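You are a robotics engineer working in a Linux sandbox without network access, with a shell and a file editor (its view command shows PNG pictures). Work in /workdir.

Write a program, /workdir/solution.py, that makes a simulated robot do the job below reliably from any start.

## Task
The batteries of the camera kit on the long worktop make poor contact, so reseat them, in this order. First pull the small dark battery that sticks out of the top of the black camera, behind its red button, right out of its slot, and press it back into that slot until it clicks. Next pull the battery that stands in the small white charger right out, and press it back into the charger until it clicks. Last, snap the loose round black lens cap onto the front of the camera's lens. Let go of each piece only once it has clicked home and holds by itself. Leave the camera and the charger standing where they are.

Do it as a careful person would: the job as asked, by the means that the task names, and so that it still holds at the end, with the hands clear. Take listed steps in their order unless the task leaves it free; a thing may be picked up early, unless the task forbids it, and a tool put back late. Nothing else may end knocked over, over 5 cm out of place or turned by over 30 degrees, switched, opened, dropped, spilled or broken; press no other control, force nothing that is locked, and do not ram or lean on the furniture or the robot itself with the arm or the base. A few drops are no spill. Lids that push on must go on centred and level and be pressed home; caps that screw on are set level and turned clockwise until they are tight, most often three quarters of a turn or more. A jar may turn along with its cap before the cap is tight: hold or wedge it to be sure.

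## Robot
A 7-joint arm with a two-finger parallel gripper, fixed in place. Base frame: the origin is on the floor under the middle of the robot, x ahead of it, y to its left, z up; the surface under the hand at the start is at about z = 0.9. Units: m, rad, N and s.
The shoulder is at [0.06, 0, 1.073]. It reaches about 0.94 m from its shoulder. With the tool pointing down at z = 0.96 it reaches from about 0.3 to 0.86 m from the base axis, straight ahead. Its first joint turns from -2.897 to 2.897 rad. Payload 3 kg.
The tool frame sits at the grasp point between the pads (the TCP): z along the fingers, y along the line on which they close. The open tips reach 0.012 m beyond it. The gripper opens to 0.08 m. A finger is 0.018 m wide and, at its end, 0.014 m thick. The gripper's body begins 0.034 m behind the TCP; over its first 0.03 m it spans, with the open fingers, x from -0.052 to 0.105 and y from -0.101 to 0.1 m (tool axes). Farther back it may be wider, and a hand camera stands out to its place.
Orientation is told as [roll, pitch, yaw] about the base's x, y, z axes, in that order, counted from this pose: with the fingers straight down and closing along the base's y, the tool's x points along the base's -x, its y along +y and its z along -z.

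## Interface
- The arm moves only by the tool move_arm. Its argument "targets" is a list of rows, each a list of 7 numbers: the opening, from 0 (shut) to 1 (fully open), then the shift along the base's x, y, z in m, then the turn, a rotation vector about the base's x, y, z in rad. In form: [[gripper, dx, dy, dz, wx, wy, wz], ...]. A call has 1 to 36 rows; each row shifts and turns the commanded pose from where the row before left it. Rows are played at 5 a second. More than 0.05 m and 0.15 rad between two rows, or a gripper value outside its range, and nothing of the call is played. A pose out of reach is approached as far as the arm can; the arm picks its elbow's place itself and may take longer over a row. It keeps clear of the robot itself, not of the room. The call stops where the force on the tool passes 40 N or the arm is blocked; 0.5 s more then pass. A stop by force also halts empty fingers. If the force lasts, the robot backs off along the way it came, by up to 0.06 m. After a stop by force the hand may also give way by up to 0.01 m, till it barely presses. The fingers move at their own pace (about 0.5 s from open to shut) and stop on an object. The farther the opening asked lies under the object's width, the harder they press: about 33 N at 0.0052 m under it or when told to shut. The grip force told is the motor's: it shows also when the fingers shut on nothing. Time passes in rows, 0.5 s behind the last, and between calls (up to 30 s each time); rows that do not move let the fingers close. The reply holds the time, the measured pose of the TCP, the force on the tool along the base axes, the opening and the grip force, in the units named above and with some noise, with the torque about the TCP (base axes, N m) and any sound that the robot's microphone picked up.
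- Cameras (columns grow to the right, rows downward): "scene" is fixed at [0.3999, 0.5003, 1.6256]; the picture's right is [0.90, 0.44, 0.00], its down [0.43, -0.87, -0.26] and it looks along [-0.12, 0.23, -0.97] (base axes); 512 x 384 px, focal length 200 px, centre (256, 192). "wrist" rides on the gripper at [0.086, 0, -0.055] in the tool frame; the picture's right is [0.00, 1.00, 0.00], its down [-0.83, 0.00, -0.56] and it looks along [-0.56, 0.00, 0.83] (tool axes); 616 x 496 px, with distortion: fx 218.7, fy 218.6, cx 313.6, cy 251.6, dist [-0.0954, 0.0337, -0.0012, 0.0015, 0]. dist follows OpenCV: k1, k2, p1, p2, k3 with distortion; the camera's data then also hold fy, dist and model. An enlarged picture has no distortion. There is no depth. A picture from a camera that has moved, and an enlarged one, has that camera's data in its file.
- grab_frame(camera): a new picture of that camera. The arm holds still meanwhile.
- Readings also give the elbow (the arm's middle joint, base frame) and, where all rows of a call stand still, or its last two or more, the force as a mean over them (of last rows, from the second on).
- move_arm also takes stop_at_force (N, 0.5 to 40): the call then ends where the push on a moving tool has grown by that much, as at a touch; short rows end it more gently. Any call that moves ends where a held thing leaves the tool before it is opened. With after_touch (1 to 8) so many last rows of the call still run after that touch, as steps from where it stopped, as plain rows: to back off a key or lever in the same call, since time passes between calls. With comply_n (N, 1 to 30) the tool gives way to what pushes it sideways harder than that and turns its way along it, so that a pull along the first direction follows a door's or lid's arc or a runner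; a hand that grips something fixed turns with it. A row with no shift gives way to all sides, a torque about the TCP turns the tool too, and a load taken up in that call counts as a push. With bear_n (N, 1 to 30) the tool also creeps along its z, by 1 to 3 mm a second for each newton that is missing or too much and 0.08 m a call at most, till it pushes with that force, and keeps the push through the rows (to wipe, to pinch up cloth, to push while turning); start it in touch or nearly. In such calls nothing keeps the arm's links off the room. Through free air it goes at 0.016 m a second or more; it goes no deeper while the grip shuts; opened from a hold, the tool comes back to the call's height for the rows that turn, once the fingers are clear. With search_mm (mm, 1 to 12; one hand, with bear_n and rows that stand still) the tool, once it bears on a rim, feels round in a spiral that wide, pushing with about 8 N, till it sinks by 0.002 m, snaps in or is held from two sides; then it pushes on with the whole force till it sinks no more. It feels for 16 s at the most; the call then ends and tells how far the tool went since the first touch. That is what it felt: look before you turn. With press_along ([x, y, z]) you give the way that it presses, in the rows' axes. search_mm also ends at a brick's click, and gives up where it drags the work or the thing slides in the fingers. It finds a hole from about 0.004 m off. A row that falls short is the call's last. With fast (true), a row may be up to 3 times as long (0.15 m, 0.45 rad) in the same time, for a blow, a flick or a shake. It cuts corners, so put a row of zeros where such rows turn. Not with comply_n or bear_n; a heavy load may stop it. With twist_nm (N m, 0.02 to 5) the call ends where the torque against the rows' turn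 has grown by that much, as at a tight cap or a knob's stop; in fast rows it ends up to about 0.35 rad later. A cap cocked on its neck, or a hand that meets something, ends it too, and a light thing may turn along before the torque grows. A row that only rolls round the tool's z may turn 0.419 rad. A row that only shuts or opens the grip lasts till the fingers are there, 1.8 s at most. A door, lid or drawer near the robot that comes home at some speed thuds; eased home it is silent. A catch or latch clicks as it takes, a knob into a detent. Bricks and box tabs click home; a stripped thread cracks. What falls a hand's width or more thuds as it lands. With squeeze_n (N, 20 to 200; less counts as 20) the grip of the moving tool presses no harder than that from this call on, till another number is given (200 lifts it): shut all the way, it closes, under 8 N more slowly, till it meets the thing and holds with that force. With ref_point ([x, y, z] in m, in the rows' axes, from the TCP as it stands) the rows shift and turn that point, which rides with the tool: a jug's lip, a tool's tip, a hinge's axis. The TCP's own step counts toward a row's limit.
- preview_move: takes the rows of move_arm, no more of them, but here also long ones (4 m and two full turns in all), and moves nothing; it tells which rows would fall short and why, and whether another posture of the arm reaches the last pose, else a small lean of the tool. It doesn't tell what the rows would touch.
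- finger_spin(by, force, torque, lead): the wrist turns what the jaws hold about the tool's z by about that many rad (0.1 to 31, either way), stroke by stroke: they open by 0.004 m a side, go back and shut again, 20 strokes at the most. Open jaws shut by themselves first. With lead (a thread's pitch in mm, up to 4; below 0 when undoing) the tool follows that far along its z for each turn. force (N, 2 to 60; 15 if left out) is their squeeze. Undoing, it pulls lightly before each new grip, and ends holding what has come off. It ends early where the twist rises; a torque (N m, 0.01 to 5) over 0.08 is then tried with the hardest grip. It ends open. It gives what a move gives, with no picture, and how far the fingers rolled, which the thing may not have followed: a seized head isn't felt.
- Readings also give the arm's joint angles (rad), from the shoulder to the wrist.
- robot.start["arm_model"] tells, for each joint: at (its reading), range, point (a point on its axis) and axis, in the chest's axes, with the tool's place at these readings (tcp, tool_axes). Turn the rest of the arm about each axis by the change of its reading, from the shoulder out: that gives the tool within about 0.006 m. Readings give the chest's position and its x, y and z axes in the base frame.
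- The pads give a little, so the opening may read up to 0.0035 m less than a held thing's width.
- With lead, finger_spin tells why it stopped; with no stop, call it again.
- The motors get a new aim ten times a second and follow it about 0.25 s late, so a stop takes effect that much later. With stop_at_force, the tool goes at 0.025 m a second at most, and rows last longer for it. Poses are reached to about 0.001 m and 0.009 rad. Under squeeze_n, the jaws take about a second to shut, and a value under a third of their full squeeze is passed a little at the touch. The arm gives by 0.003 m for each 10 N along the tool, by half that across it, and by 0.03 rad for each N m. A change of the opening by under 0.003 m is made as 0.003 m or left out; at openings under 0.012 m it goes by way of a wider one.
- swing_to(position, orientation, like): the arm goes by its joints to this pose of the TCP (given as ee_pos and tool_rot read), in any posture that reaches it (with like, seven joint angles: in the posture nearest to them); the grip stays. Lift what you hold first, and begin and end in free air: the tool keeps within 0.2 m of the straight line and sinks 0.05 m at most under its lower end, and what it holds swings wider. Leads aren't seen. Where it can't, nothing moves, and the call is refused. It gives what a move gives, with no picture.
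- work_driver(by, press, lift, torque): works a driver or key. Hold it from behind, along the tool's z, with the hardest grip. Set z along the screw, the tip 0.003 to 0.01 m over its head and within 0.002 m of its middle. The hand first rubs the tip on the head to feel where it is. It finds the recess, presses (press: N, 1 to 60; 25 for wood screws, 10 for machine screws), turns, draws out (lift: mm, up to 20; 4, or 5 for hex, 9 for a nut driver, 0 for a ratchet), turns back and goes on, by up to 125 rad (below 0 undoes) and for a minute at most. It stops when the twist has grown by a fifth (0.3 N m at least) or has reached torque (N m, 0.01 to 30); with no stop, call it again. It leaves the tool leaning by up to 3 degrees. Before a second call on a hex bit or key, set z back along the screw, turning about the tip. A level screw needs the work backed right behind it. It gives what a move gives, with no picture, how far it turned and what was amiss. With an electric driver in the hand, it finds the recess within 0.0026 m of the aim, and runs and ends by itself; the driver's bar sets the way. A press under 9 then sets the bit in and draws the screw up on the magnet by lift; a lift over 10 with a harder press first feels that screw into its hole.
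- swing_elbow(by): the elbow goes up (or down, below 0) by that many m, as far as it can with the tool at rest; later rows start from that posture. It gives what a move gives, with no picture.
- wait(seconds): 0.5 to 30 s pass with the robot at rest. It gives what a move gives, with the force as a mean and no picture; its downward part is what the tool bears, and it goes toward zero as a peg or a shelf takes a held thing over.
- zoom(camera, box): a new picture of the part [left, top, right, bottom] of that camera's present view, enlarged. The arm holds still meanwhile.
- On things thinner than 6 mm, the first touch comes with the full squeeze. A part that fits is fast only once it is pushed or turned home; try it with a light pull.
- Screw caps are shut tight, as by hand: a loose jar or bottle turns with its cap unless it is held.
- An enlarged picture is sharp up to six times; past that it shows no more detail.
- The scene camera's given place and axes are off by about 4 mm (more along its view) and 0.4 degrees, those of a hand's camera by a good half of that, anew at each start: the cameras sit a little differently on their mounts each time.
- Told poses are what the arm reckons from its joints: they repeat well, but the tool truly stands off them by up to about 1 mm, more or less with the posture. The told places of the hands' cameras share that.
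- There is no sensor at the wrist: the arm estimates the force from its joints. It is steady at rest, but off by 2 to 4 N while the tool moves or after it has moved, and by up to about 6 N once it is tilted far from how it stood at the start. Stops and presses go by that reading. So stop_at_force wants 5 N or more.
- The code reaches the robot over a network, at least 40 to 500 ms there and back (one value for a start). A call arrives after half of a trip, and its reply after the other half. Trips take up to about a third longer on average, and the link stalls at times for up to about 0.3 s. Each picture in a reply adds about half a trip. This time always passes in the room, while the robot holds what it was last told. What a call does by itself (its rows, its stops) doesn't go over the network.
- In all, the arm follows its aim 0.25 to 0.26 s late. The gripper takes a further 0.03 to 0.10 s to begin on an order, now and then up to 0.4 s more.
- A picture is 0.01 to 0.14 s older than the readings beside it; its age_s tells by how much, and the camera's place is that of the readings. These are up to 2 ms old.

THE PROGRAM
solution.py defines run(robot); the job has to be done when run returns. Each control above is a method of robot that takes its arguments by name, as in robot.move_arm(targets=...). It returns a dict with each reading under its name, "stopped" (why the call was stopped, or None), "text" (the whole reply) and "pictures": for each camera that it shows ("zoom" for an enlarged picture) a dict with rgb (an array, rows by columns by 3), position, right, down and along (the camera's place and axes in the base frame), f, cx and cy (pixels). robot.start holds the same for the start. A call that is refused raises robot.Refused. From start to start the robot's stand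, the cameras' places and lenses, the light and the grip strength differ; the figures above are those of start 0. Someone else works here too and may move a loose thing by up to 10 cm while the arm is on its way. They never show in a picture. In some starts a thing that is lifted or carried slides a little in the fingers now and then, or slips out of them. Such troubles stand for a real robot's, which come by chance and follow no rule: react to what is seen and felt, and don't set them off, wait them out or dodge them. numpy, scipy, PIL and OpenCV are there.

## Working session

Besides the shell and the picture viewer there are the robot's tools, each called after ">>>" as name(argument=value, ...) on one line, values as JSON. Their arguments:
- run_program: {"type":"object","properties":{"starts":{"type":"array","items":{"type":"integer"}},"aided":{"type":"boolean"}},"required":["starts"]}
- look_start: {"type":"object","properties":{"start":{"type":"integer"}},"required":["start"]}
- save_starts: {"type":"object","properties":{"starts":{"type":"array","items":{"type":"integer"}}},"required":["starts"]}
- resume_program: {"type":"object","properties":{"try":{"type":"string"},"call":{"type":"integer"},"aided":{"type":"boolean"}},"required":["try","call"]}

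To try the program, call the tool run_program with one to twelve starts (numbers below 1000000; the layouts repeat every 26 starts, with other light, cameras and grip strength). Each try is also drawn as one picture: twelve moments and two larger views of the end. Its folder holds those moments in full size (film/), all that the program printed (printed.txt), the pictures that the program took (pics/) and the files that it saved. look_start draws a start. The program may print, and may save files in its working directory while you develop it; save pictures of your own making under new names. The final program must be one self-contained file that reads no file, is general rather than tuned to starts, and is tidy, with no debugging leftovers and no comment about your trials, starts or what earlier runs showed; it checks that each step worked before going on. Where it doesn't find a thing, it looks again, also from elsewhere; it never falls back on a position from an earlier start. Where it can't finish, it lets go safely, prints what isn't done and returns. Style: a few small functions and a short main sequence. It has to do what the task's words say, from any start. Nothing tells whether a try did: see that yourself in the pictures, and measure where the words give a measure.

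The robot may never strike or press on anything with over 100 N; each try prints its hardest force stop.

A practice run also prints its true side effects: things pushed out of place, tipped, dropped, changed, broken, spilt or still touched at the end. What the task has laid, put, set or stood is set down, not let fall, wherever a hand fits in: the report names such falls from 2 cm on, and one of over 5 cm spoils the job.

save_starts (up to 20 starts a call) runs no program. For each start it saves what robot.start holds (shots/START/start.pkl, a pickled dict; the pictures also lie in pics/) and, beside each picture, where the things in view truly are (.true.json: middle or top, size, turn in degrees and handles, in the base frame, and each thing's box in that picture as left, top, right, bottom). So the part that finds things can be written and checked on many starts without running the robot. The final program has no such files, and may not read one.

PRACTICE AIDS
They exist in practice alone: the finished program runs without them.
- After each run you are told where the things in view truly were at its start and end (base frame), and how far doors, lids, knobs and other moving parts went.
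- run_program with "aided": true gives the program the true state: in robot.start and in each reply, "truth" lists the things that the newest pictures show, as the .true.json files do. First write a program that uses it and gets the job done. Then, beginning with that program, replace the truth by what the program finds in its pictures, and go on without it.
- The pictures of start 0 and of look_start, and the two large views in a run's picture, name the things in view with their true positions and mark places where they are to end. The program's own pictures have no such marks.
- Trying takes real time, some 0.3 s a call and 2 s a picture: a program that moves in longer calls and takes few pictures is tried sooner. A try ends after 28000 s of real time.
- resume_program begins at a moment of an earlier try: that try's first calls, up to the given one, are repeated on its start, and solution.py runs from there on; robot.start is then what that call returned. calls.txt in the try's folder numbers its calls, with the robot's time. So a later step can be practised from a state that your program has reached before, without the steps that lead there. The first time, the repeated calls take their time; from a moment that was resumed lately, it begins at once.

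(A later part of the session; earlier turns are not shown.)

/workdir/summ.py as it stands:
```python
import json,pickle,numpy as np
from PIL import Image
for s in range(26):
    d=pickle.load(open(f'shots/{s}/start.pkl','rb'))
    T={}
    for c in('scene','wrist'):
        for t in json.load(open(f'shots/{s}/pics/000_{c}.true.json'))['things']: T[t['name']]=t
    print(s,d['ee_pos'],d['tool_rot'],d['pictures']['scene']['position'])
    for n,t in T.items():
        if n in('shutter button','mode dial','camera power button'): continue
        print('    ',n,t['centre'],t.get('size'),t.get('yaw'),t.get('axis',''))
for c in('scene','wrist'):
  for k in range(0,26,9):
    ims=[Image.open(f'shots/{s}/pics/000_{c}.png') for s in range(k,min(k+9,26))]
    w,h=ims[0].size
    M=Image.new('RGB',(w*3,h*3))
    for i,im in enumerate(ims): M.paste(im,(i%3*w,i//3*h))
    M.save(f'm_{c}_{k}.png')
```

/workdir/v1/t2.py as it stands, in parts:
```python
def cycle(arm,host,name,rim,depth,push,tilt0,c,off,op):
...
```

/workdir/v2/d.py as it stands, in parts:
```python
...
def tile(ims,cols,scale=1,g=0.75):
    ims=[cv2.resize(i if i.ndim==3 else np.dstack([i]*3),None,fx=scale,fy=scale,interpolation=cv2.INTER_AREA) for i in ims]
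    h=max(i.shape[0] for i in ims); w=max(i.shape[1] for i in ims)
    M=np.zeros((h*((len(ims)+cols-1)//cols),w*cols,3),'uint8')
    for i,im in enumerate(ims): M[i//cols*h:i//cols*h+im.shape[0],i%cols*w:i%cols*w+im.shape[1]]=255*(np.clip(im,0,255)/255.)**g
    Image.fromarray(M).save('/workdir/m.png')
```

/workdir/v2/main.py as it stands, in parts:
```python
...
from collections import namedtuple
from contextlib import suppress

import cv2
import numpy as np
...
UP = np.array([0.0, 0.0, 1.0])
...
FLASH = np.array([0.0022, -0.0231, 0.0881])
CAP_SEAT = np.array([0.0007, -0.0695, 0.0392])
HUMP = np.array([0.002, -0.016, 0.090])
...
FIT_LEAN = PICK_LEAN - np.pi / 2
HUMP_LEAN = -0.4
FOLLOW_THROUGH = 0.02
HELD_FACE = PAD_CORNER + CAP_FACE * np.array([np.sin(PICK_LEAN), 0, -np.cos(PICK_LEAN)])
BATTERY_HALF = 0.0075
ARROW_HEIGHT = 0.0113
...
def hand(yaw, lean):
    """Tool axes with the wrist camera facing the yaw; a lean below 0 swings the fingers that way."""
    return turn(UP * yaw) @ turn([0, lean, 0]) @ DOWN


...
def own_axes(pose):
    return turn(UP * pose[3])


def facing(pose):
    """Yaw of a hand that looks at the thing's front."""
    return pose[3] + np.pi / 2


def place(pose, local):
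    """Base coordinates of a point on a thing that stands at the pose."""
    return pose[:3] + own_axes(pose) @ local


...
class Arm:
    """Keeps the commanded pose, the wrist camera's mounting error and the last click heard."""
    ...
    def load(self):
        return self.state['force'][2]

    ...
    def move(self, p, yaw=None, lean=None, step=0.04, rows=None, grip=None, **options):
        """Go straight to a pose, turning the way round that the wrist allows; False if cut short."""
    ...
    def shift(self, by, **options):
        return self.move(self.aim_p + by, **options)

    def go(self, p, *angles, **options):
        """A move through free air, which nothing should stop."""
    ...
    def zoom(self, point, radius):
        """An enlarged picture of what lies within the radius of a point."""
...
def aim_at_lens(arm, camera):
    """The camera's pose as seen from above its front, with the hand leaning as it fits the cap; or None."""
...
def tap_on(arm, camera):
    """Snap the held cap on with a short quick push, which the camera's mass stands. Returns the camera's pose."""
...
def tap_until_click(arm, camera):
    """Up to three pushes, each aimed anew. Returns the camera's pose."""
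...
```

```bash
cd /workdir/v2; sed -n 420,900p main.py
```

```text
def find_camera(arm, stations):
    def examine(spot):
        arm.go(spot + turn(UP * heading(spot)) @ [-0.09, 0, 0.19], heading(spot), 0)
        seen = see_camera(arm.zoom(spot, 0.15))
        return seen and survey_camera(arm, seen[0])

    return look_for(arm, 'camera', stations, button_spots, examine)


def find_charger(arm, camera):
    def examine(spot):
        guess = np.r_[spot[:2], TABLE, camera[3]]
        arm.go(place(guess, [0, -0.03, 0.125]), facing(guess), 0)
        return follow_charger(arm.zoom(spot, 0.07), guess, 0.03)

    return look_for(arm, 'charger', stations_by(camera), charger_spots, examine)


def find_cap(arm, camera):
    """The place on the worktop under the cap's middle, and whether the cap lies with its printed face up."""
    def examine(spot):
        arm.go(level(spot) + (TABLE + 0.13) * UP, pick_yaw(spot, camera), 0.3)
        pic = arm.zoom(spot, 0.06)
        for disc in cap_spots(pic, 0.0005):
            word = find_print(pic, CAP_WORD, disc, np.eye(3), 0.006)
            return (disc if word is None else word[0]) - CAP_FACE * UP, word is not None
        return None

    return look_for(arm, 'lens cap', stations_by(camera), cap_spots, examine)


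def aim_at_lens(arm, camera):
    """The camera's pose as seen from above its front, with the hand leaning as it fits the cap; or None."""
    for height in (0.16, 0.14):
        arm.go(place(camera, CAP_SEAT + [0, -0.03, height]), facing(camera), FIT_LEAN, step=0.03)
        pic = arm.zoom(place(camera, 0.08 * UP), 0.07)
        seen = see_camera(pic)
        if seen is None:
            continue
        pose, pairs = seen
        window = find_print(pic, FLASH_WINDOW, place(pose, FLASH), own_axes(pose) @ turn([1.0, 0, 0]), 0.004)
        if window is not None:
            pairs.append((FLASH, project(pic, window[0])))
            pose = least_squares(lambda x: np.ravel([project(pic, place(x, a)) - b for a, b in pairs]), pose).x
        arm.say('lens', len(pairs), pose[2] - TABLE, arm.off('camera', pose))  #D
        return pose
    return None


def locate_camera(arm, camera):
    """The camera's pose, looked for anew if it doesn't stand about where it is thought to."""
    seen = aim_at_lens(arm, camera)
    if seen is None:
        camera = find_camera(arm, stations_by(camera))
        seen = aim_at_lens(arm, camera)
    return camera if seen is None else seen


# ---------------------------------------------------------------- the batteries

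def holds_battery(arm):
    return arm.grip == 0 and 0.026 < arm.opening < 0.033


def watch(arm, slot, pose):
    """The host's pose as a close look at its slot shows it, or None."""
    return slot.follow(arm.zoom(place(pose, slot.rim + [0, -0.018, -0.005]), 0.05), pose)


def release(arm, slot, pose):
    arm.set_grip(slot.clear)
    arm.go(level(arm.aim_p) + (place(pose, slot.rim)[2] + 0.05) * UP, step=0.012)


def grip_battery(arm, slot, pose, aside):
    """Shut the fingers on the battery with their tips on the slot's rim; False if they don't get there."""
    low = place(pose, slot.rim + [aside, 0, TIPS])
    arm.go(low + 0.028 * UP, facing(pose), 0, grip=slot.clear)
    arm.shift(level(low - arm.p))
    if slot.clear > 0.45:
        if arm.touch(0.022):
            return False
        arm.set_grip(0.395)
    arm.touch(arm.aim_p[2] - low[2] + 0.008)
    arm.say('seat', own_axes(pose).T @ (arm.p - low), 'F', arm.load)  #D
    if abs(arm.p[2] - low[2]) > 0.002:
        return False
    if not arm.latched:
        arm.shift(0.004 * UP)
    arm.set_grip(0)
    return holds_battery(arm)


def lever(arm):
    """Rock the fingertips on the rim: that draws the battery off its catch while holding its host down."""
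    arm.shift(-0.006 * UP, rows=2)
    for lean in (-0.05, -0.08, -0.11, -0.13):
        arm.shift(0, lean=lean, rows=2)
        if not arm.latched:
            break
    arm.shift(0.008 * UP, rows=2)
    arm.say('lever', lean, arm.latched)  #D


def pull_out(arm, slot, pose):
    """Pull the battery right out. Returns the host's pose and the TCP's place over the slot, or None."""
    seat, before = arm.p, watch(arm, slot, pose)
    if arm.latched:
        lever(arm)
    arm.shift(0.005 * UP, lean=0)
    after = watch(arm, slot, pose)
    arm.say('lifted', None if before is None or after is None else (after - before)[:3], arm.latched, arm.opening)  #D
    if arm.latched or before is None or after is None or np.linalg.norm((after - before)[:3]) > 0.0022:
        arm.touch(0.015)
        return None
    arm.move(level(arm.aim_p) + (seat[2] + 0.052) * UP, step=0.01)
    arm.say('out', arm.p - seat, arm.opening)  #D
    if not holds_battery(arm):
        return None
    return after, seat + (after - before)[:3]


def arrow_miss(arm, slot, pose):
    """How far the battery, standing on the rim, is off the slot, by the arrow on its face."""
    frame, wanted = own_axes(pose), place(pose, slot.rim + [0, -BATTERY_HALF, ARROW_HEIGHT])
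    pic = arm.zoom(wanted, 0.04)
    arrow = find_print(pic, ARROW, wanted, frame @ turn([np.pi / 2, 0, 0]), 0.012)
    return np.zeros(3) if arrow is None else onto(pic, project(pic, arrow[0]), wanted[2]) - wanted


def enter_slot(arm, slot, pose, seat):
    """Lower the battery into its slot, correcting where it lands on the rim; False if it doesn't go in."""
    def inside():
        return arm.p[2] - seat[2] < slot.depth - 0.005

    arm.move(seat + (slot.depth + 0.012) * UP, step=0.01)
    arm.shift(level(seat - arm.p))
    for attempt in range(6):
        arm.touch(slot.depth + 0.022)
        arm.say('enter', own_axes(pose).T @ (arm.p - seat), arm.opening)  #D
        if not inside() and attempt % 2:
            arm.shift(0, rows=2, bear_n=8, search_mm=4)
            arm.aim_p, arm.aim_R = arm.p, arm.R
            arm.say('search', own_axes(pose).T @ (arm.p - seat), arm.opening)  #D
        if inside() or not holds_battery(arm):
            return holds_battery(arm)
        aim = arm.p - arrow_miss(arm, slot, pose) + 0.004 * UP
        arm.say('arrow', own_axes(pose).T @ (aim - arm.p))  #D
        arm.shift(0.004 * UP)
        arm.move(aim)
        arm.shift(level(aim - arm.p))
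    return False


def press_home(arm):
    """Press until the catch clicks, then take the load off; False if it doesn't hold."""
    for _ in range(3):
        start = arm.aim_p
        while not arm.latched and arm.load < 30 and start[2] - arm.aim_p[2] < 0.03 and arm.shift(-0.002 * UP):
            pass
        arm.say('press', start[2] - arm.aim_p[2], 'F', arm.load, arm.latched)  #D
        if start[2] - arm.aim_p[2] > 0.002:
            arm.move(start - 0.002 * UP, step=0.003)
        if arm.latched:
            return True
    return False


def press_top(arm, slot, pose):
    """Press a battery that sits loose in its slot home with the shut fingertips."""
    above = place(pose, slot.rim + [0, 0, 0.04 - slot.depth + TIPS + 0.01])
    arm.go(above, grip=0.1, rows=4)
    arm.shift(-0.02 * UP, step=0.002, stop_at_force=16)
    arm.go(above + 0.015 * UP)
    arm.say('top', arm.latched)  #D


def reseat(arm, slot, find_host):
    """Pull a battery right out of its slot and press it back until it clicks."""
    arm.latched, pose = True, find_host()
    for aside in (-0.0003, -0.0008, 0.0005, -0.0014, 0, -0.0008, 0.001):
        arm.go(place(pose, slot.rim + 0.05 * UP), facing(pose), 0, grip=slot.clear)
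        seen = watch(arm, slot, pose)
        arm.say('hover', None if seen is None else (seen - pose)[:3], arm.off('camera' if slot is CAMERA_SLOT else 'battery charger', seen))  #D
        if seen is None:
            pose = find_host()
            continue
        pose = seen
        out = grip_battery(arm, slot, pose, aside) and pull_out(arm, slot, pose)
        if out and enter_slot(arm, slot, *out):
            break
        if out and holds_battery(arm):
            raise Failed('the battery does not go back into its slot')
        release(arm, slot, pose)
    else:
        raise Failed('the battery could not be pulled out')
    press_home(arm)
    release(arm, slot, pose)
    arm.say('released', arm.latched)  #D
    for _ in range(2):
        if not arm.latched:
            press_top(arm, slot, out[0])
    if not arm.latched:
        raise Failed('the battery did not click home')
    arm.go(level(arm.aim_p) + (TABLE + 0.125) * UP, grip=1)
    return pose


# ---------------------------------------------------------------- the lens cap

def holds_cap(arm):
    return arm.grip == 0 and 0.052 < arm.opening < 0.062


def pick_yaw(spot, camera):
    """A yaw in which the leaning hand, whose body lies low beside its fingers, keeps off the camera."""
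    def room(yaw):
        along, aside, _ = (np.array([place(camera, corner) - spot for corner in FOOTPRINT]) @ turn(UP * yaw)).T
        return min(0.01, np.max([-along - 0.015, along - 0.145, abs(aside) - 0.1], 0).min())

    return max(heading(spot) + np.radians([130, 160, 100, 195, 70, -70, -105]), key=room)


def come_down(arm, point, yaw, lean):
    """Lower the corner of the pads to a point, until the worktop is felt."""
    low = point - hand(yaw, lean) @ PAD_CORNER
    arm.go(low + 0.04 * UP, yaw, lean)
    arm.go(low + 0.008 * UP, step=0.02)
    arm.touch(0.02)


def rise(arm):
    arm.go(arm.aim_p + 0.04 * UP, step=0.02)
    arm.go(level(arm.aim_p) + (TABLE + 0.07) * UP, None, 0.2)


def pick_cap(arm, camera):
    """Take the cap by its rim with the hand leaning, so that it can be stood on edge. Returns how it lay."""
    arm.grip = 0.95
    spot, face_up = find_cap(arm, camera)
    come_down(arm, spot, pick_yaw(spot, camera), PICK_LEAN)
    arm.set_grip(0)
    arm.say('capgrip', spot, face_up, float(round(57.3 * nearest(pick_yaw(spot, camera) - heading(spot), 0.8))), arm.opening)  #D
    rise(arm)
    return spot, face_up


def put_down(arm, spot, face_up):
    """Lay the held cap face up on a free spot. To turn it over, it is stood on edge and taken anew."""
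    yaw, centre = heading(spot) + np.pi / 2, spot + CAP_RADIUS * UP
    arm.go(level(arm.aim_p) + (TABLE + 0.14) * UP)
    arm.go(spot + 0.14 * UP, yaw, 0)
    if face_up:
        come_down(arm, spot, yaw, PICK_LEAN)
    else:
        come_down(arm, centre, yaw, FIT_LEAN)
        arm.set_grip(0.95)
        arm.go(centre + 0.003 * UP, yaw, 0.7)
        arm.set_grip(0)
        arm.say('regrip', arm.opening)  #D
        arm.go(centre + 0.01 * UP, rows=2)
        arm.go(arm.aim_p, yaw, -0.4)
        arm.touch(0.04)
    arm.set_grip(0.95)
    rise(arm)


def cap_in_hand(arm):
    """The middle of the held cap's face in the tool frame, or None."""
    expected, frame = arm.p + arm.R @ HELD_FACE, arm.R @ hand(0, PICK_LEAN).T
    pic = arm.zoom(expected, 0.045)
    word = find_print(pic, CAP_WORD._replace(length=0.032), expected, frame, 0.012)
    if word is None:
        arm.say('inhand None')  #D
        return None
    face = pic['position'] + (word[0] - pic['position']) * CAP_WORD.length / np.linalg.norm(word[1])
    arm.say('inhand', frame.T @ (face - expected))  #D
    return arm.R.T @ (face - arm.p) * [1, 0, 1]


def tcp_at_seat(camera, face=HELD_FACE):
    return place(camera, CAP_SEAT) - hand(facing(camera), FIT_LEAN) @ face


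def tap_on(arm, camera):
    """Snap the held cap on with a short quick push, which the camera's mass stands. Returns the camera's pose."""
    frame, yaw = own_axes(camera), facing(camera)
    for offset in ([0, -0.1, 0.03], [0, -0.085, 0], [0, -0.06, 0]):
        if holds_cap(arm):
            arm.go(tcp_at_seat(camera) + frame @ offset, yaw, FIT_LEAN, step=0.025)
    face = cap_in_hand(arm) if holds_cap(arm) else None
    if face is None:
        return camera
    stroke = tcp_at_seat(camera, face) - (0.75 * arm.p + 0.25 * arm.aim_p)
    arm.shift(stroke * (1 + FOLLOW_THROUGH / np.linalg.norm(stroke)), yaw=yaw, lean=FIT_LEAN, rows=1, fast=True)
    arm.say('tap', arm.latched, frame.T @ (arm.p - tcp_at_seat(camera, face)), arm.state['force'])  #D
    for up, swing in ((0.0015, 0), (-0.003, 0), (0.0015, 0.04), (0, -0.04)):
        if not arm.latched:
            arm.shift(frame @ [0, 0.001, up], yaw=yaw + swing, rows=1)
    if not arm.latched:
        arm.go(arm.aim_p - 0.03 * frame[:, 1], step=0.015)
    return camera + np.append(FOLLOW_THROUGH * frame[:, 1], 0)


def tap_until_click(arm, camera):
    """Up to three pushes, each aimed anew. Returns the camera's pose."""
    arm.latched = False
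    for attempt in range(3):
        seen = aim_at_lens(arm, camera) if attempt else camera
        camera = camera if seen is None else tap_on(arm, seen)
        if arm.latched or seen is None or not holds_cap(arm):
            break
    return camera


def cap_stays_on(arm):
    """Let go of the cap and see whether it sits on the lens."""
    face, frame = arm.p + arm.R @ HELD_FACE, arm.R @ hand(0, PICK_LEAN).T
    arm.set_grip(0.9)
    arm.go(arm.aim_p + 0.04 * frame[:, 2], step=0.015)
    word = find_print(arm.zoom(face, 0.05), CAP_WORD, face, frame, 0.012)
    arm.say('on', None if word is None else frame.T @ (word[0] - face), arm.latched)  #D
    return arm.latched and word is not None


def slide_home(arm, camera, home):
    """Take the camera by the hump on its top and ease it back to where it stood. Returns its pose."""
    for _ in range(3):
        camera = locate_camera(arm, camera)
        arm.say('off', (camera - home)[:2], float(round(57.3 * nearest(camera[3] - home[3], 0), 1)))  #D
        if np.linalg.norm((camera - home)[:2]) < 0.005 and abs(nearest(camera[3] - home[3], 0)) < 0.05:
            break
        arm.go(place(camera, HUMP + 0.04 * UP), facing(camera), HUMP_LEAN, grip=0.66)
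        if not arm.touch(0.04):
            arm.set_grip(0)
            arm.say('hump', arm.opening)  #D
            arm.shift(0.004 * UP, rows=2)
            arm.move(place(home, HUMP + 0.004 * UP), facing(home), step=0.006)
            arm.shift(-0.004 * UP, rows=2)
            arm.set_grip(0.66)
            camera = home
        arm.go(arm.aim_p + 0.05 * UP, step=0.02)
    return camera


def fit_cap(arm, camera):
    """Snap the cap onto the lens and leave the camera where it stood."""
    home = camera = locate_camera(arm, camera)
    rest = None
    for _ in range(6):
        spot, face_up = pick_cap(arm, camera)
        rest = spot if rest is None else rest
        if holds_cap(arm) and face_up:
            camera = tap_until_click(arm, camera)
            if arm.latched and cap_stays_on(arm):
                arm.go(arm.aim_p + 0.12 * UP)
                camera = slide_home(arm, camera, home)
                if arm.latched:
                    return
        if holds_cap(arm):
            put_down(arm, rest, face_up)
            camera = slide_home(arm, camera, home)
        else:
            camera = locate_camera(arm, camera)
    raise Failed('the cap did not snap on')


# ---------------------------------------------------------------- the job

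def let_go(arm):
    """Set down whatever is held and take the hand clear."""
    if arm.grip == 0 and arm.opening > 0.005:
        arm.touch(arm.p[2] - TABLE)
    arm.set_grip(min(1, arm.opening / 0.08 + 0.1))
    for _ in range(2):
        arm.move(level(arm.aim_p) + max(arm.aim_p[2], TABLE + 0.125) * UP, step=0.02)


def run(robot):
    arm = Arm(robot)
    undone = ['reseat the camera battery', 'reseat the charger battery', 'fit the lens cap']
    try:
        clear_mast(arm)
        camera = reseat(arm, CAMERA_SLOT, lambda: find_camera(arm, stations_around(arm)))
        undone.pop(0)
        reseat(arm, CHARGER_SLOT, lambda: find_charger(arm, camera))
        undone.pop(0)
        arm.go(place(camera, [-0.1, -0.12, 0.2]))
        fit_cap(arm, camera)
        arm.say('DONE')  #D
    except (Failed, robot.Refused) as trouble:
        arm.say('FAILED', str(trouble))  #D
        let_go(arm)
        print(f'Stopped: {trouble}. Not done: {", ".join(undone)}.')
```

```bash
cd /workdir/v2; cat t8.py; cat t9.py; cat summ.py; cat build.py; ls /workdir; ls /workdir/runs | tail -30
```

```text
def run(robot):
    try: run2(robot)
    except Failed as e: print('failed',e)
def run2(robot):
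    import json
    arm=Arm(robot); clear_mast(arm)
    camera=find_camera(arm, stations_around(arm))
    rng=np.random.default_rng(int(abs(robot.start['ee_pos'][0])*1e4)+SEED)
    arm.go(place(camera, [0, -0.12, 0.2]))
    camera=home=locate_camera(arm,camera)
    def true():
        t=arm.truth['camera']; return np.r_[t['centre'][:2],TABLE,np.radians(t['yaw'])]
    def peek():
        keep=arm.keep; arm.keep=lambda p:None; arm.zoom(place(camera,0.04*UP),0.1); arm.keep=keep
    rest,up=pick_cap(arm,camera); picks=0; done=0
    for trial in range(2*N):
        if done>=N: break
        if not holds_cap(arm):
            camera=locate_camera(arm,camera); _,up=pick_cap(arm,camera); picks+=1
            if not holds_cap(arm): continue
        seen=aim_at_lens(arm,camera) if up else camera; n0=arm.n
        if seen is None: print('lost'); return
        if not holds_cap(arm): continue
        if not up or np.linalg.norm((seen-home)[:2])>0.05 or abs(nearest(seen[3]-home[3],0))>0.2:
            put_down(arm,rest,up); camera=slide_home(arm,seen,home); continue
        camera=seen; K=own_axes(camera); ahead=K[:,1]; arm.latched=False
        par=PAR(rng); du,dz,back,over=par[:4]
        for off in ([du,-back-0.04,0.03],[du,-back-0.025,dz],[du,-back,dz]): arm.go(tcp_at_seat(camera)+K@off,facing(camera),FIT_LEAN,step=0.025)
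        face=cap_in_hand(arm) if holds_cap(arm) else None
        if face is None: arm.say('noface'); continue
        target=tcp_at_seat(camera,face)+K@[du,0,dz]
        stroke=target-(0.75*arm.p+0.25*arm.aim_p); done+=1
        rec=dict(n=n0,picks=picks,camera=camera.tolist(),face=face.tolist(),du=du,dz=dz,back=back,over=over,p0=arm.p.tolist(),aim0=arm.aim_p.tolist(),R0=arm.R.tolist(),stroke=stroke.tolist(),target=target.tolist(),f0=arm.state['force'],t0=arm.state['clock'],q0=arm.state['joint angles'],cam0=arm.truth['camera'],cap0=arm.truth.get('lens cap'))
        arm.shift(stroke*(1+over/np.linalg.norm(stroke)),yaw=facing(camera),lean=FIT_LEAN,rows=1,fast=True)
        rec.update(ok=arm.latched,p1=arm.p.tolist(),R1=arm.R.tolist(),f1=arm.state['force'],q=arm.state['joint angles'],t1=arm.state['clock'],text=[l for l in arm.state['text'].splitlines() if l.startswith('heard')],stopped=arm.state['stopped'])
        peek(); rec['cam1']=arm.truth['camera']; rec['cap1']=arm.truth.get('lens cap')
        rec['late']=None
        if not arm.latched:
            for name,d,y in [('up',[0,1,1.5],0),('down',[0,1,-3],0),('yaw+',[0,1,1.5],0.04),('yaw-',[0,1,0],-0.04)]:
                arm.move(arm.aim_p+K@np.array(d)/1000,facing(camera)+y,rows=1)
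                if arm.latched: rec['late']=name; break
        if not arm.latched:
            arm.go(arm.aim_p-0.03*ahead,step=0.015)
            if arm.latched: rec['late']='retreat'
        if arm.latched:
            arm.shift(0.001*UP); arm.move(tcp_at_seat(home,face)+0.001*UP,yaw=facing(home),rows=10); rec['drag']=arm.latched
            ahead=own_axes(home)[:,1]
            for k in range(6):
                if arm.latched: arm.shift([-0.01*UP-0.06*ahead,-0.014*UP-0.06*ahead,-0.012*UP-0.08*ahead][k%3],yaw=facing(home),rows=1,fast=True)
                if arm.latched: arm.move(tcp_at_seat(home,face),yaw=facing(home),rows=12)
        print(json.dumps(rec),file=open('taps2.txt','a'))
        if arm.latched: print('stuck'); return
        peek(); camera=true()
N=20
SEED=4
PAR=lambda r:(r.uniform(-.002,.002),r.uniform(-.0008,.0022),0.06,0.02)
def run(robot):
    try: run2(robot)
    except Failed as e: print('failed',e)
def run2(robot):
    global tap_on
    arm=Arm(robot); clear_mast(arm)
    camera=find_camera(arm, stations_around(arm))
    rng=np.random.default_rng(int(abs(robot.start['ee_pos'][0])*1e4)+SEED)
    arm.go(place(camera, [0, -0.12, 0.2]))
    real=tap_on; n=[0]; mode=MODE(rng); arm.say('mode',mode)
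    def fake(arm,camera):
        n[0]+=1
        if mode=='drop' and n[0]<=3:
            for off in ([0,-0.1,0.03],[rng.uniform(-.01,.04),rng.uniform(-.07,-.02),rng.uniform(0,0.04)]): arm.go(tcp_at_seat(camera)+own_axes(camera)@off,facing(camera),FIT_LEAN+rng.uniform(-0.05,0.05),step=0.025)
            arm.set_grip(0.85); arm.set_grip(0); arm.say('dropped',arm.opening); return camera
        if mode=='miss' and n[0]<=3: return real(arm,camera+np.append(own_axes(camera)@[0.004,0,0],0))
        return real(arm,camera)
    tap_on=fake
    if mode=='flip':
        camera=locate_camera(arm,camera); spot,up=pick_cap(arm,camera); put_down(arm,spot,False)
    fit_cap(arm,camera); arm.say('DONE')
SEED=1
MODE=lambda r:'flip'
import sys,glob,re
for d in sorted(glob.glob(f'/workdir/runs/{sys.argv[1]}_start*'),key=lambda s:int(s.split('start')[1])):
    out=[]
    for l in open(d+'/log.txt'):
        ev=[e for e in re.findall(r'\[([a-z_]+:[^\]]*)\]',l) if e not in('lever:pop','grip_battery:pop','press_home:snap','tap_on:snap')]
        out+=['<'+e[:60]+'>' for e in ev]
        l=re.sub(r'\[[a-z_]+:[^\]]*\] ?','',l).strip(); w=l.split(' ',2)[2]; k=w.split()[0]; v=[float(x) for x in re.findall(r'-?\d+\.?\d*',w)]
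        short=w.replace(', ',' ')
        if k=='examine' and 'True' in w or k=='survey' and v[0]<3 or k=='released' and 'True' in w or k=='stroke': continue
        if k=='hover' and 'None' not in w and max(map(abs,v[:2]))<1: continue
        if k=='seat' and abs(v[2])<0.7 or k=='lever' and 'False' in w and v[0]>-0.06: continue
        if k=='lifted' and 'None' not in w and 'False' in w and (v[0]**2+v[1]**2)**.5<2.2: continue
        if k=='out' and v[3]>0.026 or k=='press' and 'True' in w and v[1]<26 or k=='lens' and v[0]==3 and abs(v[1])<1: continue
        if k=='enter' and v[2]<2.5: out.append('in'); continue
        if k=='capgrip' and 0.056<v[3]<0.059: continue
        if k=='inhand' and abs(v[0])<2.6 and abs(v[2])<2: continue
        if k=='tap': out.append(('T' if 'True' in w else 'f')+f'({v[0]},{v[2]})'); continue
        if k=='on' and 'None' not in w and 'True' in w: continue
        out.append(short)
    print(d.split('start')[1],l.split()[0],'; '.join(out))
import sys,re
s=open('/workdir/v2/main.py').read()
if len(sys.argv)>1 and sys.argv[1]=='final':
    s=re.sub(r'#D\{.*?#D\}\n','',s,flags=re.S); s=''.join(l for l in s.splitlines(True) if not l.rstrip().endswith('#D'))
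elif len(sys.argv)>1: s+='\n\n'+open(sys.argv[1]).read()
open('/workdir/solution.py','w').write(s); compile(s,'s','exec')
dev
m.png
m_scene_0.png
m_scene_18.png
m_scene_9.png
m_wrist_0.png
m_wrist_18.png
m_wrist_9.png
pics
runs
shots
solution.py
start0
summ.py
v1
v2
064_start54
064_start56
065_start46
065_start48
065_start56
066_start46
066_start48
067_start46
067_start48
067_start49
067_start52
067_start53
067_start56
068_start0
068_start1
068_start2
069_start0
069_start1
069_start2
069_start3
069_start4
069_start6
069_start7
069_start8
070_start0
070_start1
070_start4
070_start6
070_start7
070_start9
```

```bash
cd /workdir/runs/070_start9 2>/dev/null && ls && tail -40 calls.txt && tail -30 log.txt
```

```text
001_look_for.pkl
002_examine.pkl
003_survey_camera.pkl
004_survey_camera.pkl
005_survey_camera.pkl
006_aim_at_lens.pkl
007_look_for.pkl
008_examine.pkl
009_aim_at_lens.pkl
010_cap_in_hand.pkl
011_aim_at_lens.pkl
012_cap_in_hand.pkl
013_aim_at_lens.pkl
014_cap_in_hand.pkl
015_aim_at_lens.pkl
016_cap_in_hand.pkl
017_aim_at_lens.pkl
018_cap_in_hand.pkl
019_aim_at_lens.pkl
020_cap_in_hand.pkl
021_aim_at_lens.pkl
022_cap_in_hand.pkl
023_aim_at_lens.pkl
024_cap_in_hand.pkl
025_aim_at_lens.pkl
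026_cap_in_hand.pkl
027_aim_at_lens.pkl
028_cap_in_hand.pkl
029_aim_at_lens.pkl
030_cap_in_hand.pkl
031_aim_at_lens.pkl
032_cap_in_hand.pkl
033_aim_at_lens.pkl
034_cap_in_hand.pkl
035_aim_at_lens.pkl
036_aim_at_lens.pkl
037_aim_at_lens.pkl
038_aim_at_lens.pkl
039_look_for.pkl
040_examine.pkl
041_aim_at_lens.pkl
042_cap_in_hand.pkl
043_aim_at_lens.pkl
044_cap_in_hand.pkl
045_aim_at_lens.pkl
046_aim_at_lens.pkl
047_aim_at_lens.pkl
048_aim_at_lens.pkl
049_look_for.pkl
050_examine.pkl
051_aim_at_lens.pkl
052_cap_in_hand.pkl
053_aim_at_lens.pkl
054_cap_in_hand.pkl
055_aim_at_lens.pkl
056_cap_in_hand.pkl
057_aim_at_lens.pkl
058_aim_at_lens.pkl
calls.txt
film
film.png
log.txt
pics
printed.txt
solution.py
taps2.txt
291 342.5 s move_arm
292 343.6 s move_arm
293 344.4 s move_arm
294 344.6 s zoom
295 345.7 s move_arm
296 345.9 s zoom
297 346.9 s move_arm
298 347.8 s move_arm
299 350.4 s move_arm
300 350.6 s zoom
301 352.6 s move_arm
302 352.7 s zoom
303 354.7 s move_arm
304 355.8 s move_arm
305 357.1 s move_arm
306 357.2 s zoom
307 358.2 s move_arm
308 358.4 s zoom
309 359.4 s move_arm
310 360.2 s move_arm
311 361.1 s move_arm
312 362.1 s move_arm
313 363.2 s move_arm
314 363.4 s zoom
315 365.3 s move_arm
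316 365.5 s zoom
317 367.5 s move_arm
318 368.6 s move_arm
319 369.4 s move_arm
320 369.6 s zoom
321 370.6 s move_arm
322 370.8 s zoom
323 371.7 s move_arm
324 372.6 s move_arm
325 375.3 s move_arm
326 375.5 s zoom
327 377.4 s move_arm
328 377.6 s zoom
329 378.8 s move_arm
330 378.9 s zoom
191s #33 lens 3 -0.4 err[ 0.4 -0.8]/-0.5
195s #34 inhand [1.4, -0.3, 0.1]
204s #35 lens 3 -0.6 err[-0.  -0.2]/-0.0
220s #36 lens 3 -0.6 err[-0.1 -0.4]/-0.1
220s #36 off [61.1, 16.2] 12.0
228s #36 hump 0.0392
238s #37 lens 3 -0.6 err[ 0.1 -0.9]/0.2
238s #37 off [0.7, -0.9] 0.3
239s #38 lens 3 -0.5 err[-0.2 -1. ]/0.2
245s #40 examine lens cap [496.8, -546.4, 909.0] True
252s #40 capgrip [501.1, -548.2, 900.0] True 130.0 0.0574
259s #41 lens 3 -0.6 err[ 0.1 -0.9]/0.2
263s #42 inhand [1.1, -0.5, 0.1]
272s #43 lens 3 -0.7 err[-0.5 -0.7]/0.2
276s #44 inhand [1.1, -0.0, 0.1]
284s #45 lens 3 -0.6 err[ 0.1 -0.8]/-0.1
302s #46 lens 3 -0.4 err[ 0.1 -1. ]/-0.1
302s #46 off [51.5, 3.0] 5.0
310s #46 hump 0.0396
319s #47 lens 3 -0.8 err[0.2 0.1]/-0.1
319s #47 off [-0.4, 0.0] 0.0
320s #48 lens 3 -0.7 err[ 0.2 -0. ]/-0.1
326s #50 examine lens cap [495.8, -547.8, 909.0] True
333s #50 capgrip [500.2, -550.0, 900.0] True 130.0 0.0574
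340s #51 lens 3 -0.6 err[ 0.1 -0.2]/0.0
344s #52 inhand [0.9, 0.2, 0.0]
353s #53 [run2:snap] [run2:pop] lens 3 -0.7 err[ 0.3 -0.6]/-0.5
357s #54 inhand [0.7, 0.2, 0.5]
365s #55 lens 3 -0.8 err[ 0.5 -0.2]/-0.4
369s #56 inhand [0.3, 0.0, -0.3]
```

```bash
cd /workdir/runs/070_start9; python - <<'E'
import json,numpy as np
rs=[json.loads(l) for l in open('taps2.txt')]
for r in rs[-2:]:
    print({k:(np.round(v,4).tolist() if isinstance(v,list) and v and not isinstance(v[0],str) else v) for k,v in r.items() if k in('n','ok','late','drag','f1','text','cam0','cam1','cap1','p1','target','du','dz')})
E
cat /workdir/v2/d.py; ls film pics | head -60; head -c 1500 printed.txt
```

```text
{'n': 53, 'du': -0.001948701043700027, 'dz': 0.002091631639777887, 'target': [0.6086, -0.3587, 0.9428], 'cam0': {'name': 'camera', 'centre': [0.684, -0.359, 0.948], 'size': [0.151, 0.082, 0.096], 'yaw': -89.0, 'tilt': 0, 'foot_top_z': [0.9, 0.996]}, 'ok': False, 'p1': [0.6276, -0.3598, 0.943], 'f1': [-0.9, -1.3, -0.5], 'text': [], 'cam1': {'name': 'camera', 'centre': [0.706, -0.355, 0.948], 'size': [0.151, 0.082, 0.096], 'yaw': -84.0, 'tilt': 0, 'foot_top_z': [0.9, 0.996]}, 'cap1': {'name': 'lens cap', 'centre': [0.638, -0.359, 0.939], 'size': [0.059, 0.059, 0.009], 'yaw': 91.0, 'tilt': 90, 'foot_top_z': [0.902, 0.976]}, 'late': None}
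{'n': 55, 'du': 0.00012163448110131527, 'dz': -0.0005885667529030668, 'target': [0.6357, -0.3637, 0.9405], 'cam0': {'name': 'camera', 'centre': [0.711, -0.355, 0.948], 'size': [0.151, 0.082, 0.096], 'yaw': -84.0, 'tilt': 0, 'foot_top_z': [0.9, 0.996]}, 'ok': False, 'p1': [0.655, -0.3623, 0.9395], 'f1': [0.7, -1.0, -0.4], 'text': [], 'cam1': {'name': 'camera', 'centre': [0.731, -0.353, 0.948], 'size': [0.151, 0.082, 0.096], 'yaw': -84.0, 'tilt': 0, 'foot_top_z': [0.9, 0.996]}, 'cap1': {'name': 'lens cap', 'centre': [0.666, -0.361, 0.935], 'size': [0.059, 0.059, 0.009], 'yaw': 96.0, 'tilt': 91, 'foot_top_z': [0.898, 0.972]}, 'late': 'up', 'drag': False}
import glob,pickle,numpy as np,cv2,re
from PIL import Image
def L(tag,runs='03[68]',k=None):
    out=[]
    for d in sorted(glob.glob(f'/workdir/runs/{runs}_start*'),key=lambda s:int(s.split('start')[1])):
        fs=sorted(glob.glob(d+f'/*_{tag}.pkl'))
        if k is not None: fs=fs[k:k+1] if k>=0 else fs[k:][:1]
        for f in fs: out.append(dict(pickle.load(open(f,'rb')),start=int(d.split('start')[1]),file=f))
    return out
def tile(ims,cols,scale=1,g=0.75):
    ims=[cv2.resize(i if i.ndim==3 else np.dstack([i]*3),None,fx=scale,fy=scale,interpolation=cv2.INTER_AREA) for i in ims]
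    h=max(i.shape[0] for i in ims); w=max(i.shape[1] for i in ims)
    M=np.zeros((h*((len(ims)+cols-1)//cols),w*cols,3),'uint8')
    for i,im in enumerate(ims): M[i//cols*h:i//cols*h+im.shape[0],i%cols*w:i%cols*w+im.shape[1]]=255*(np.clip(im,0,255)/255.)**g
    Image.fromarray(M).save('/workdir/m.png')
film:
00_0s.png
01_26s.png
02_43s.png
03_65s.png
04_90s.png
05_115s.png
06_136s.png
07_170s.png
08_213s.png
09_266s.png
10_313s.png
11_379s.png

pics:
000_scene.json
000_scene.png
000_wrist.json
000_wrist.png
001_wrist.json
001_wrist.png
004_wrist.json
004_wrist.png
006_zoom.json
006_zoom.png
009_zoom.json
009_zoom.png
011_zoom.json
011_zoom.png
014_zoom.json
014_zoom.png
017_zoom.json
017_zoom.png
020_wrist.json
020_wrist.png
022_zoom.json
022_zoom.png
033_zoom.json
033_zoom.png
037_zoom.json
037_zoom.png
040_zoom.json
040_zoom.png
046_zoom.json
046_zoom.png
049_zoom.json
049_zoom.png
054_zoom.json
054_zoom.png
056_zoom.json
056_zoom.png
061_zoom.json
061_zoom.png
063_zoom.json
063_zoom.png
068_zoom.json
068_zoom.png
070_zoom.json
070_zoom.png
075_zoom.json
lost
```

```bash
cd /workdir/v2; python - <<'E'
from d import *
import pickle
ims=[]
for n in ['055_aim_at_lens','056_cap_in_hand','057_aim_at_lens','058_aim_at_lens']:
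    p=pickle.load(open(f'/workdir/runs/070_start9/{n}.pkl','rb')); ims.append(p['rgb']); print(n,p['p'],p['opening'],p['truth'].get('camera'),p['truth'].get('lens cap'))
import os
fs=sorted(glob.glob('/workdir/runs/070_start9/pics/*.png'))[-5:]
print(fs)
ims+= [np.array(Image.open(f).convert('RGB')) for f in fs[-4:-2]]
tile(ims,3,0.6)
E
```

```text
055_aim_at_lens [ 0.6139 -0.3667  1.0987] 0.0572 {'name': 'camera', 'centre': [0.711, -0.355, 0.948], 'size': [0.151, 0.082, 0.096], 'yaw': -84.0, 'tilt': 0, 'foot_top_z': [0.9, 0.996]} {'name': 'lens cap', 'centre': [0.624, -0.366, 1.095], 'size': [0.059, 0.059, 0.009], 'yaw': 96.0, 'tilt': 90, 'foot_top_z': [1.057, 1.132]}
056_cap_in_hand [ 0.578  -0.37    0.9401] 0.0572 {'name': 'camera', 'centre': [0.711, -0.355, 0.948], 'size': [0.151, 0.082, 0.096], 'yaw': -84.0, 'tilt': 0, 'foot_top_z': [0.9, 0.996]} {'name': 'lens cap', 'centre': [0.588, -0.369, 0.936], 'size': [0.059, 0.059, 0.009], 'yaw': 96.0, 'tilt': 90, 'foot_top_z': [0.899, 0.973]}
057_aim_at_lens [ 0.5803 -0.3606  1.0987] 0.0572 {'name': 'camera', 'centre': [0.655, -0.357, 0.94], 'size': [0.151, 0.082, 0.096], 'yaw': -87.0, 'tilt': 86, 'foot_top_z': [0.894, 0.985]} {'name': 'lens cap', 'centre': [0.591, -0.361, 1.096], 'size': [0.059, 0.059, 0.009], 'yaw': 103.0, 'tilt': 42, 'foot_top_z': [1.068, 1.123]}
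058_aim_at_lens [ 0.5805 -0.3604  1.0788] 0.0572 {'name': 'camera', 'centre': [0.655, -0.357, 0.94], 'size': [0.151, 0.082, 0.096], 'yaw': -87.0, 'tilt': 86, 'foot_top_z': [0.894, 0.985]} {'name': 'lens cap', 'centre': [0.591, -0.361, 1.075], 'size': [0.059, 0.059, 0.009], 'yaw': 103.0, 'tilt': 42, 'foot_top_z': [1.048, 1.103]}
['/workdir/runs/070_start9/pics/360_zoom.png', '/workdir/runs/070_start9/pics/362_zoom.png', '/workdir/runs/070_start9/pics/366_zoom.png', '/workdir/runs/070_start9/pics/368_zoom.png', '/workdir/runs/070_start9/pics/370_zoom.png']
```

View /workdir/m.png

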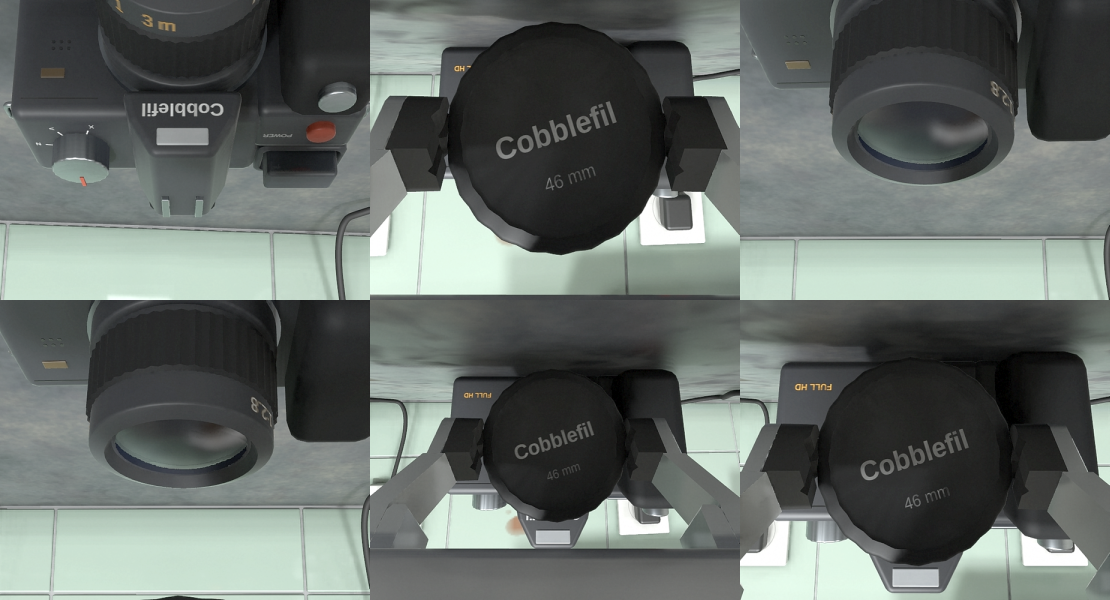

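```bash
cd /workdir/v2; cat > t10.py <<'E'
def run(robot):
    import json
    arm=Arm(robot); arm.grip=0
    camera=np.r_[0.711,-0.355,0.9,np.radians(-84)]; home=np.r_[0.676,-0.36,0.9,np.radians(-90)]
    K=own_axes(camera)
    def show(tag):
        print(tag,[l for l in arm.state['text'].splitlines() if l.startswith('heard')],np.round(arm.p,4),arm.state['force'],arm.state['stopped'])
        r=robot.zoom(camera='wrist',box=[108,100,508,422]); print('   ',[(t['name'],t['centre'],t['tilt']) for t in r['truth'] if t['name'] in('camera','lens cap')],'heard' in r['text'])
    print(robot.start['text'][:600])
    arm.aim_p=np.array([0.6357,-0.3637,0.9405])+0.02*K[:,1]; arm.aim_R=hand(facing(camera),FIT_LEAN)
    arm.move(arm.aim_p+K@[0,0.001,0.0015],facing(camera),rows=1); show('up')
    arm.shift(0.001*UP); show('lift')
    for k in range(4):
        arm.shift(-0.013*K[:,1],yaw=facing(camera)-0.026*(k+1),rows=3); show('drag')
E
python build.py t10.py
```

```text
(no output)
```

>>> resume_program(try="070_start9", call=322, aided=true)

```text
start 9: the program ran to its end; ended at 380 s after 13 calls; force stops 0; side effects: camera/cap is still touched; picture: runs/071_start9/film.png
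truly, at the start (base frame, m): camera middle [0.676, -0.36, 0.948], turned -90.0 degrees; battery charger middle [0.726, -0.15, 0.921], turned -90.0 degrees; lens focus ring middle [0.632, -0.362, 0.937], turned to 0.0 degrees (shut 0.0, open 90.0)
truly, at the end (base frame, m): camera middle [0.723, -0.355, 0.948], turned -86.0 degrees; battery charger middle [0.726, -0.15, 0.921], turned -90.0 degrees; lens focus ring middle [0.679, -0.361, 0.937], turned to 36.1 degrees (shut 0.0, open 90.0); lens cap middle [0.616, -0.368, 0.938], turned 90.0 degrees; shutter button middle [0.692, -0.305, 0.973], slid to -0.0 (shut 0.0, open 0.002); mode dial middle [0.737, -0.398, 0.978], turned to 0.0 degrees (shut 0.0, open 200.0); camera battery middle [0.742, -0.305, 0.962], turned -86.0 degrees; top drawer middle [0.528, -0.418, 0.769], slid to 0.0 (shut 0.0, open 0.475); spare battery middle [0.732, -0.15, 0.947], turned -90.0 degrees; teaspoon middle [0.61, -0.63, 0.907], turned -80.0 degrees; second drawer middle [0.528, -0.418, 0.628], slid to 0.0 (shut 0.0, open 0.475); battery charger cord middle [0.9, -0.169, 0.935]; kettle base cord middle [0.948, -0.632, 0.93]; battery charger plug middle [1.001, -0.18, 1.07], turned -90.0 degrees
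truly, parts that move: lens focus ring turns from 0 (shut) to 90 (open) degrees: 0 at the start, 0 to 36.4 on the way, 36.1 at the end; mode dial turns from 0 (shut) to 200 (open) degrees: 0 at the start, 0 to 0 on the way, 0 at the end; top drawer slides from 0 (shut) to 475 (open) mm: 0 at the start, 0 to 0 on the way, 0 at the end; kettle lid turns from 0 (shut) to 82 (open) degrees: -0 at the start, -0 to -0 on the way, -0 at the end; second drawer slides from 0 (shut) to 475 (open) mm: 0 at the start, 0 to 0 on the way, 0 at the end; kettle switch turns from 0 (shut) to 14 (open) degrees: 0 at the start, 0 to 0 on the way, 0 at the end; third drawer slides from 0 (shut) to 475 (open) mm: 0 at the start, 0 to 0 on the way, 0 at the end; shutter button slides from 0 (shut) to 2 (open) mm: -0 at the start, -0 to -0 on the way, -0 at the end
1.94 times; it has an f, cx and cy of its own
up ['heard: snap'] [ 0.6568 -0.3622  0.9409] [2.8, -0.5, -2.7] None
    [('camera', [0.732, -0.353, 0.948], 0), ('lens cap', [0.667, -0.361, 0.937], 90)] False
lift [] [ 0.6571 -0.3621  0.9413] [2.2, -0.4, -2.9] None
    [('camera', [0.732, -0.353, 0.948], 0), ('lens cap', [0.667, -0.361, 0.937], 90)] False
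drag [] [ 0.6442 -0.3636  0.9419] [1.6, 0.8, -2.0] None
    [('camera', [0.72, -0.356, 0.948], 1), ('lens cap', [0.655, -0.363, 0.938], 90)] False
drag ['heard: pop'] [ 0.631  -0.365   0.9431] [2.1, 0.5, -1.0] None
    [('camera', [0.723, -0.355, 0.948], 0), ('lens cap', [0.641, -0.364, 0.939], 90)] False
drag [] [ 0.6179 -0.3664  0.9428] [0.4, -0.5, -1.7] None
    [('camera', [0.723, -0.355, 0.948], 0), ('lens cap', [0.628, -0.366, 0.939], 90)] False
drag [] [ 0.6052 -0.3678  0.9421] [1.7, -0.4, -0.8] None
    [('camera', [0.723, -0.355, 0.948], 0), ('lens cap', [0.615, -0.368, 0.938], 90)] False
```

```bash
cd /workdir/v2; cp main.py main_071.py; python - <<'E'
s=open('main.py').read()
def rep(a,b):
    global s
    assert s.count(a)==1,(s.count(a),a)
    s=s.replace(a,b)
rep("CAP_SEAT = np.array([0.0007, -0.0695, 0.0392])","CAP_SEAT = np.array([0.0012, -0.0695, 0.0403])")
rep("FOLLOW_THROUGH = 0.02\n","FOLLOW_THROUGH = 0.02\nTAP_OFFSETS = [(0, 0, 0), (-0.0005, 0, -0.001), (0.0007, 0, 0.0005)]\n")
rep("from contextlib import suppress\n","from contextlib import suppress\nfrom itertools import cycle\n")
rep("arm.go(arm.aim_p - 0.03 * frame[:, 1], step=0.015)","arm.go(arm.aim_p - 0.05 * frame[:, 1], step=0.015)")
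rep('''def tap_until_click(arm, camera):
    """Up to three pushes, each aimed anew. Returns the camera's pose."""
    arm.latched = False
    for attempt in range(3):
        seen = aim_at_lens(arm, camera) if attempt else camera
        camera = camera if seen is None else tap_on(arm, seen)
''','''def tap_until_click(arm, camera, offsets):
    """Up to two pushes, each aimed anew. Returns the camera's pose."""
    arm.latched = False
    for attempt in range(2):
        seen = aim_at_lens(arm, camera) if attempt else camera
        camera = camera if seen is None else tap_on(arm, np.append(place(seen, next(offsets)), seen[3]))
''')
rep('''    rest = None
    for _ in range(6):''','''    rest, offsets = None, cycle(TAP_OFFSETS)
    for _ in range(8):''')
rep("camera = tap_until_click(arm, camera)","camera = tap_until_click(arm, camera, offsets)")
open('main.py','w').write(s)
s=open('summ.py').read()
rep("if k=='capgrip' and 0.056<v[3]<0.059: continue","if k=='capgrip' and 'True' in w and 0.056<v[4]<0.059: continue\n        if k=='off' and (v[0]**2+v[1]**2)**.5<3 and abs(v[2])<1.5 or k=='hump' and 0.038<v[0]<0.041: continue")
open('summ.py','w').write(s)
E
python build.py
```

```text
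(no output)
```

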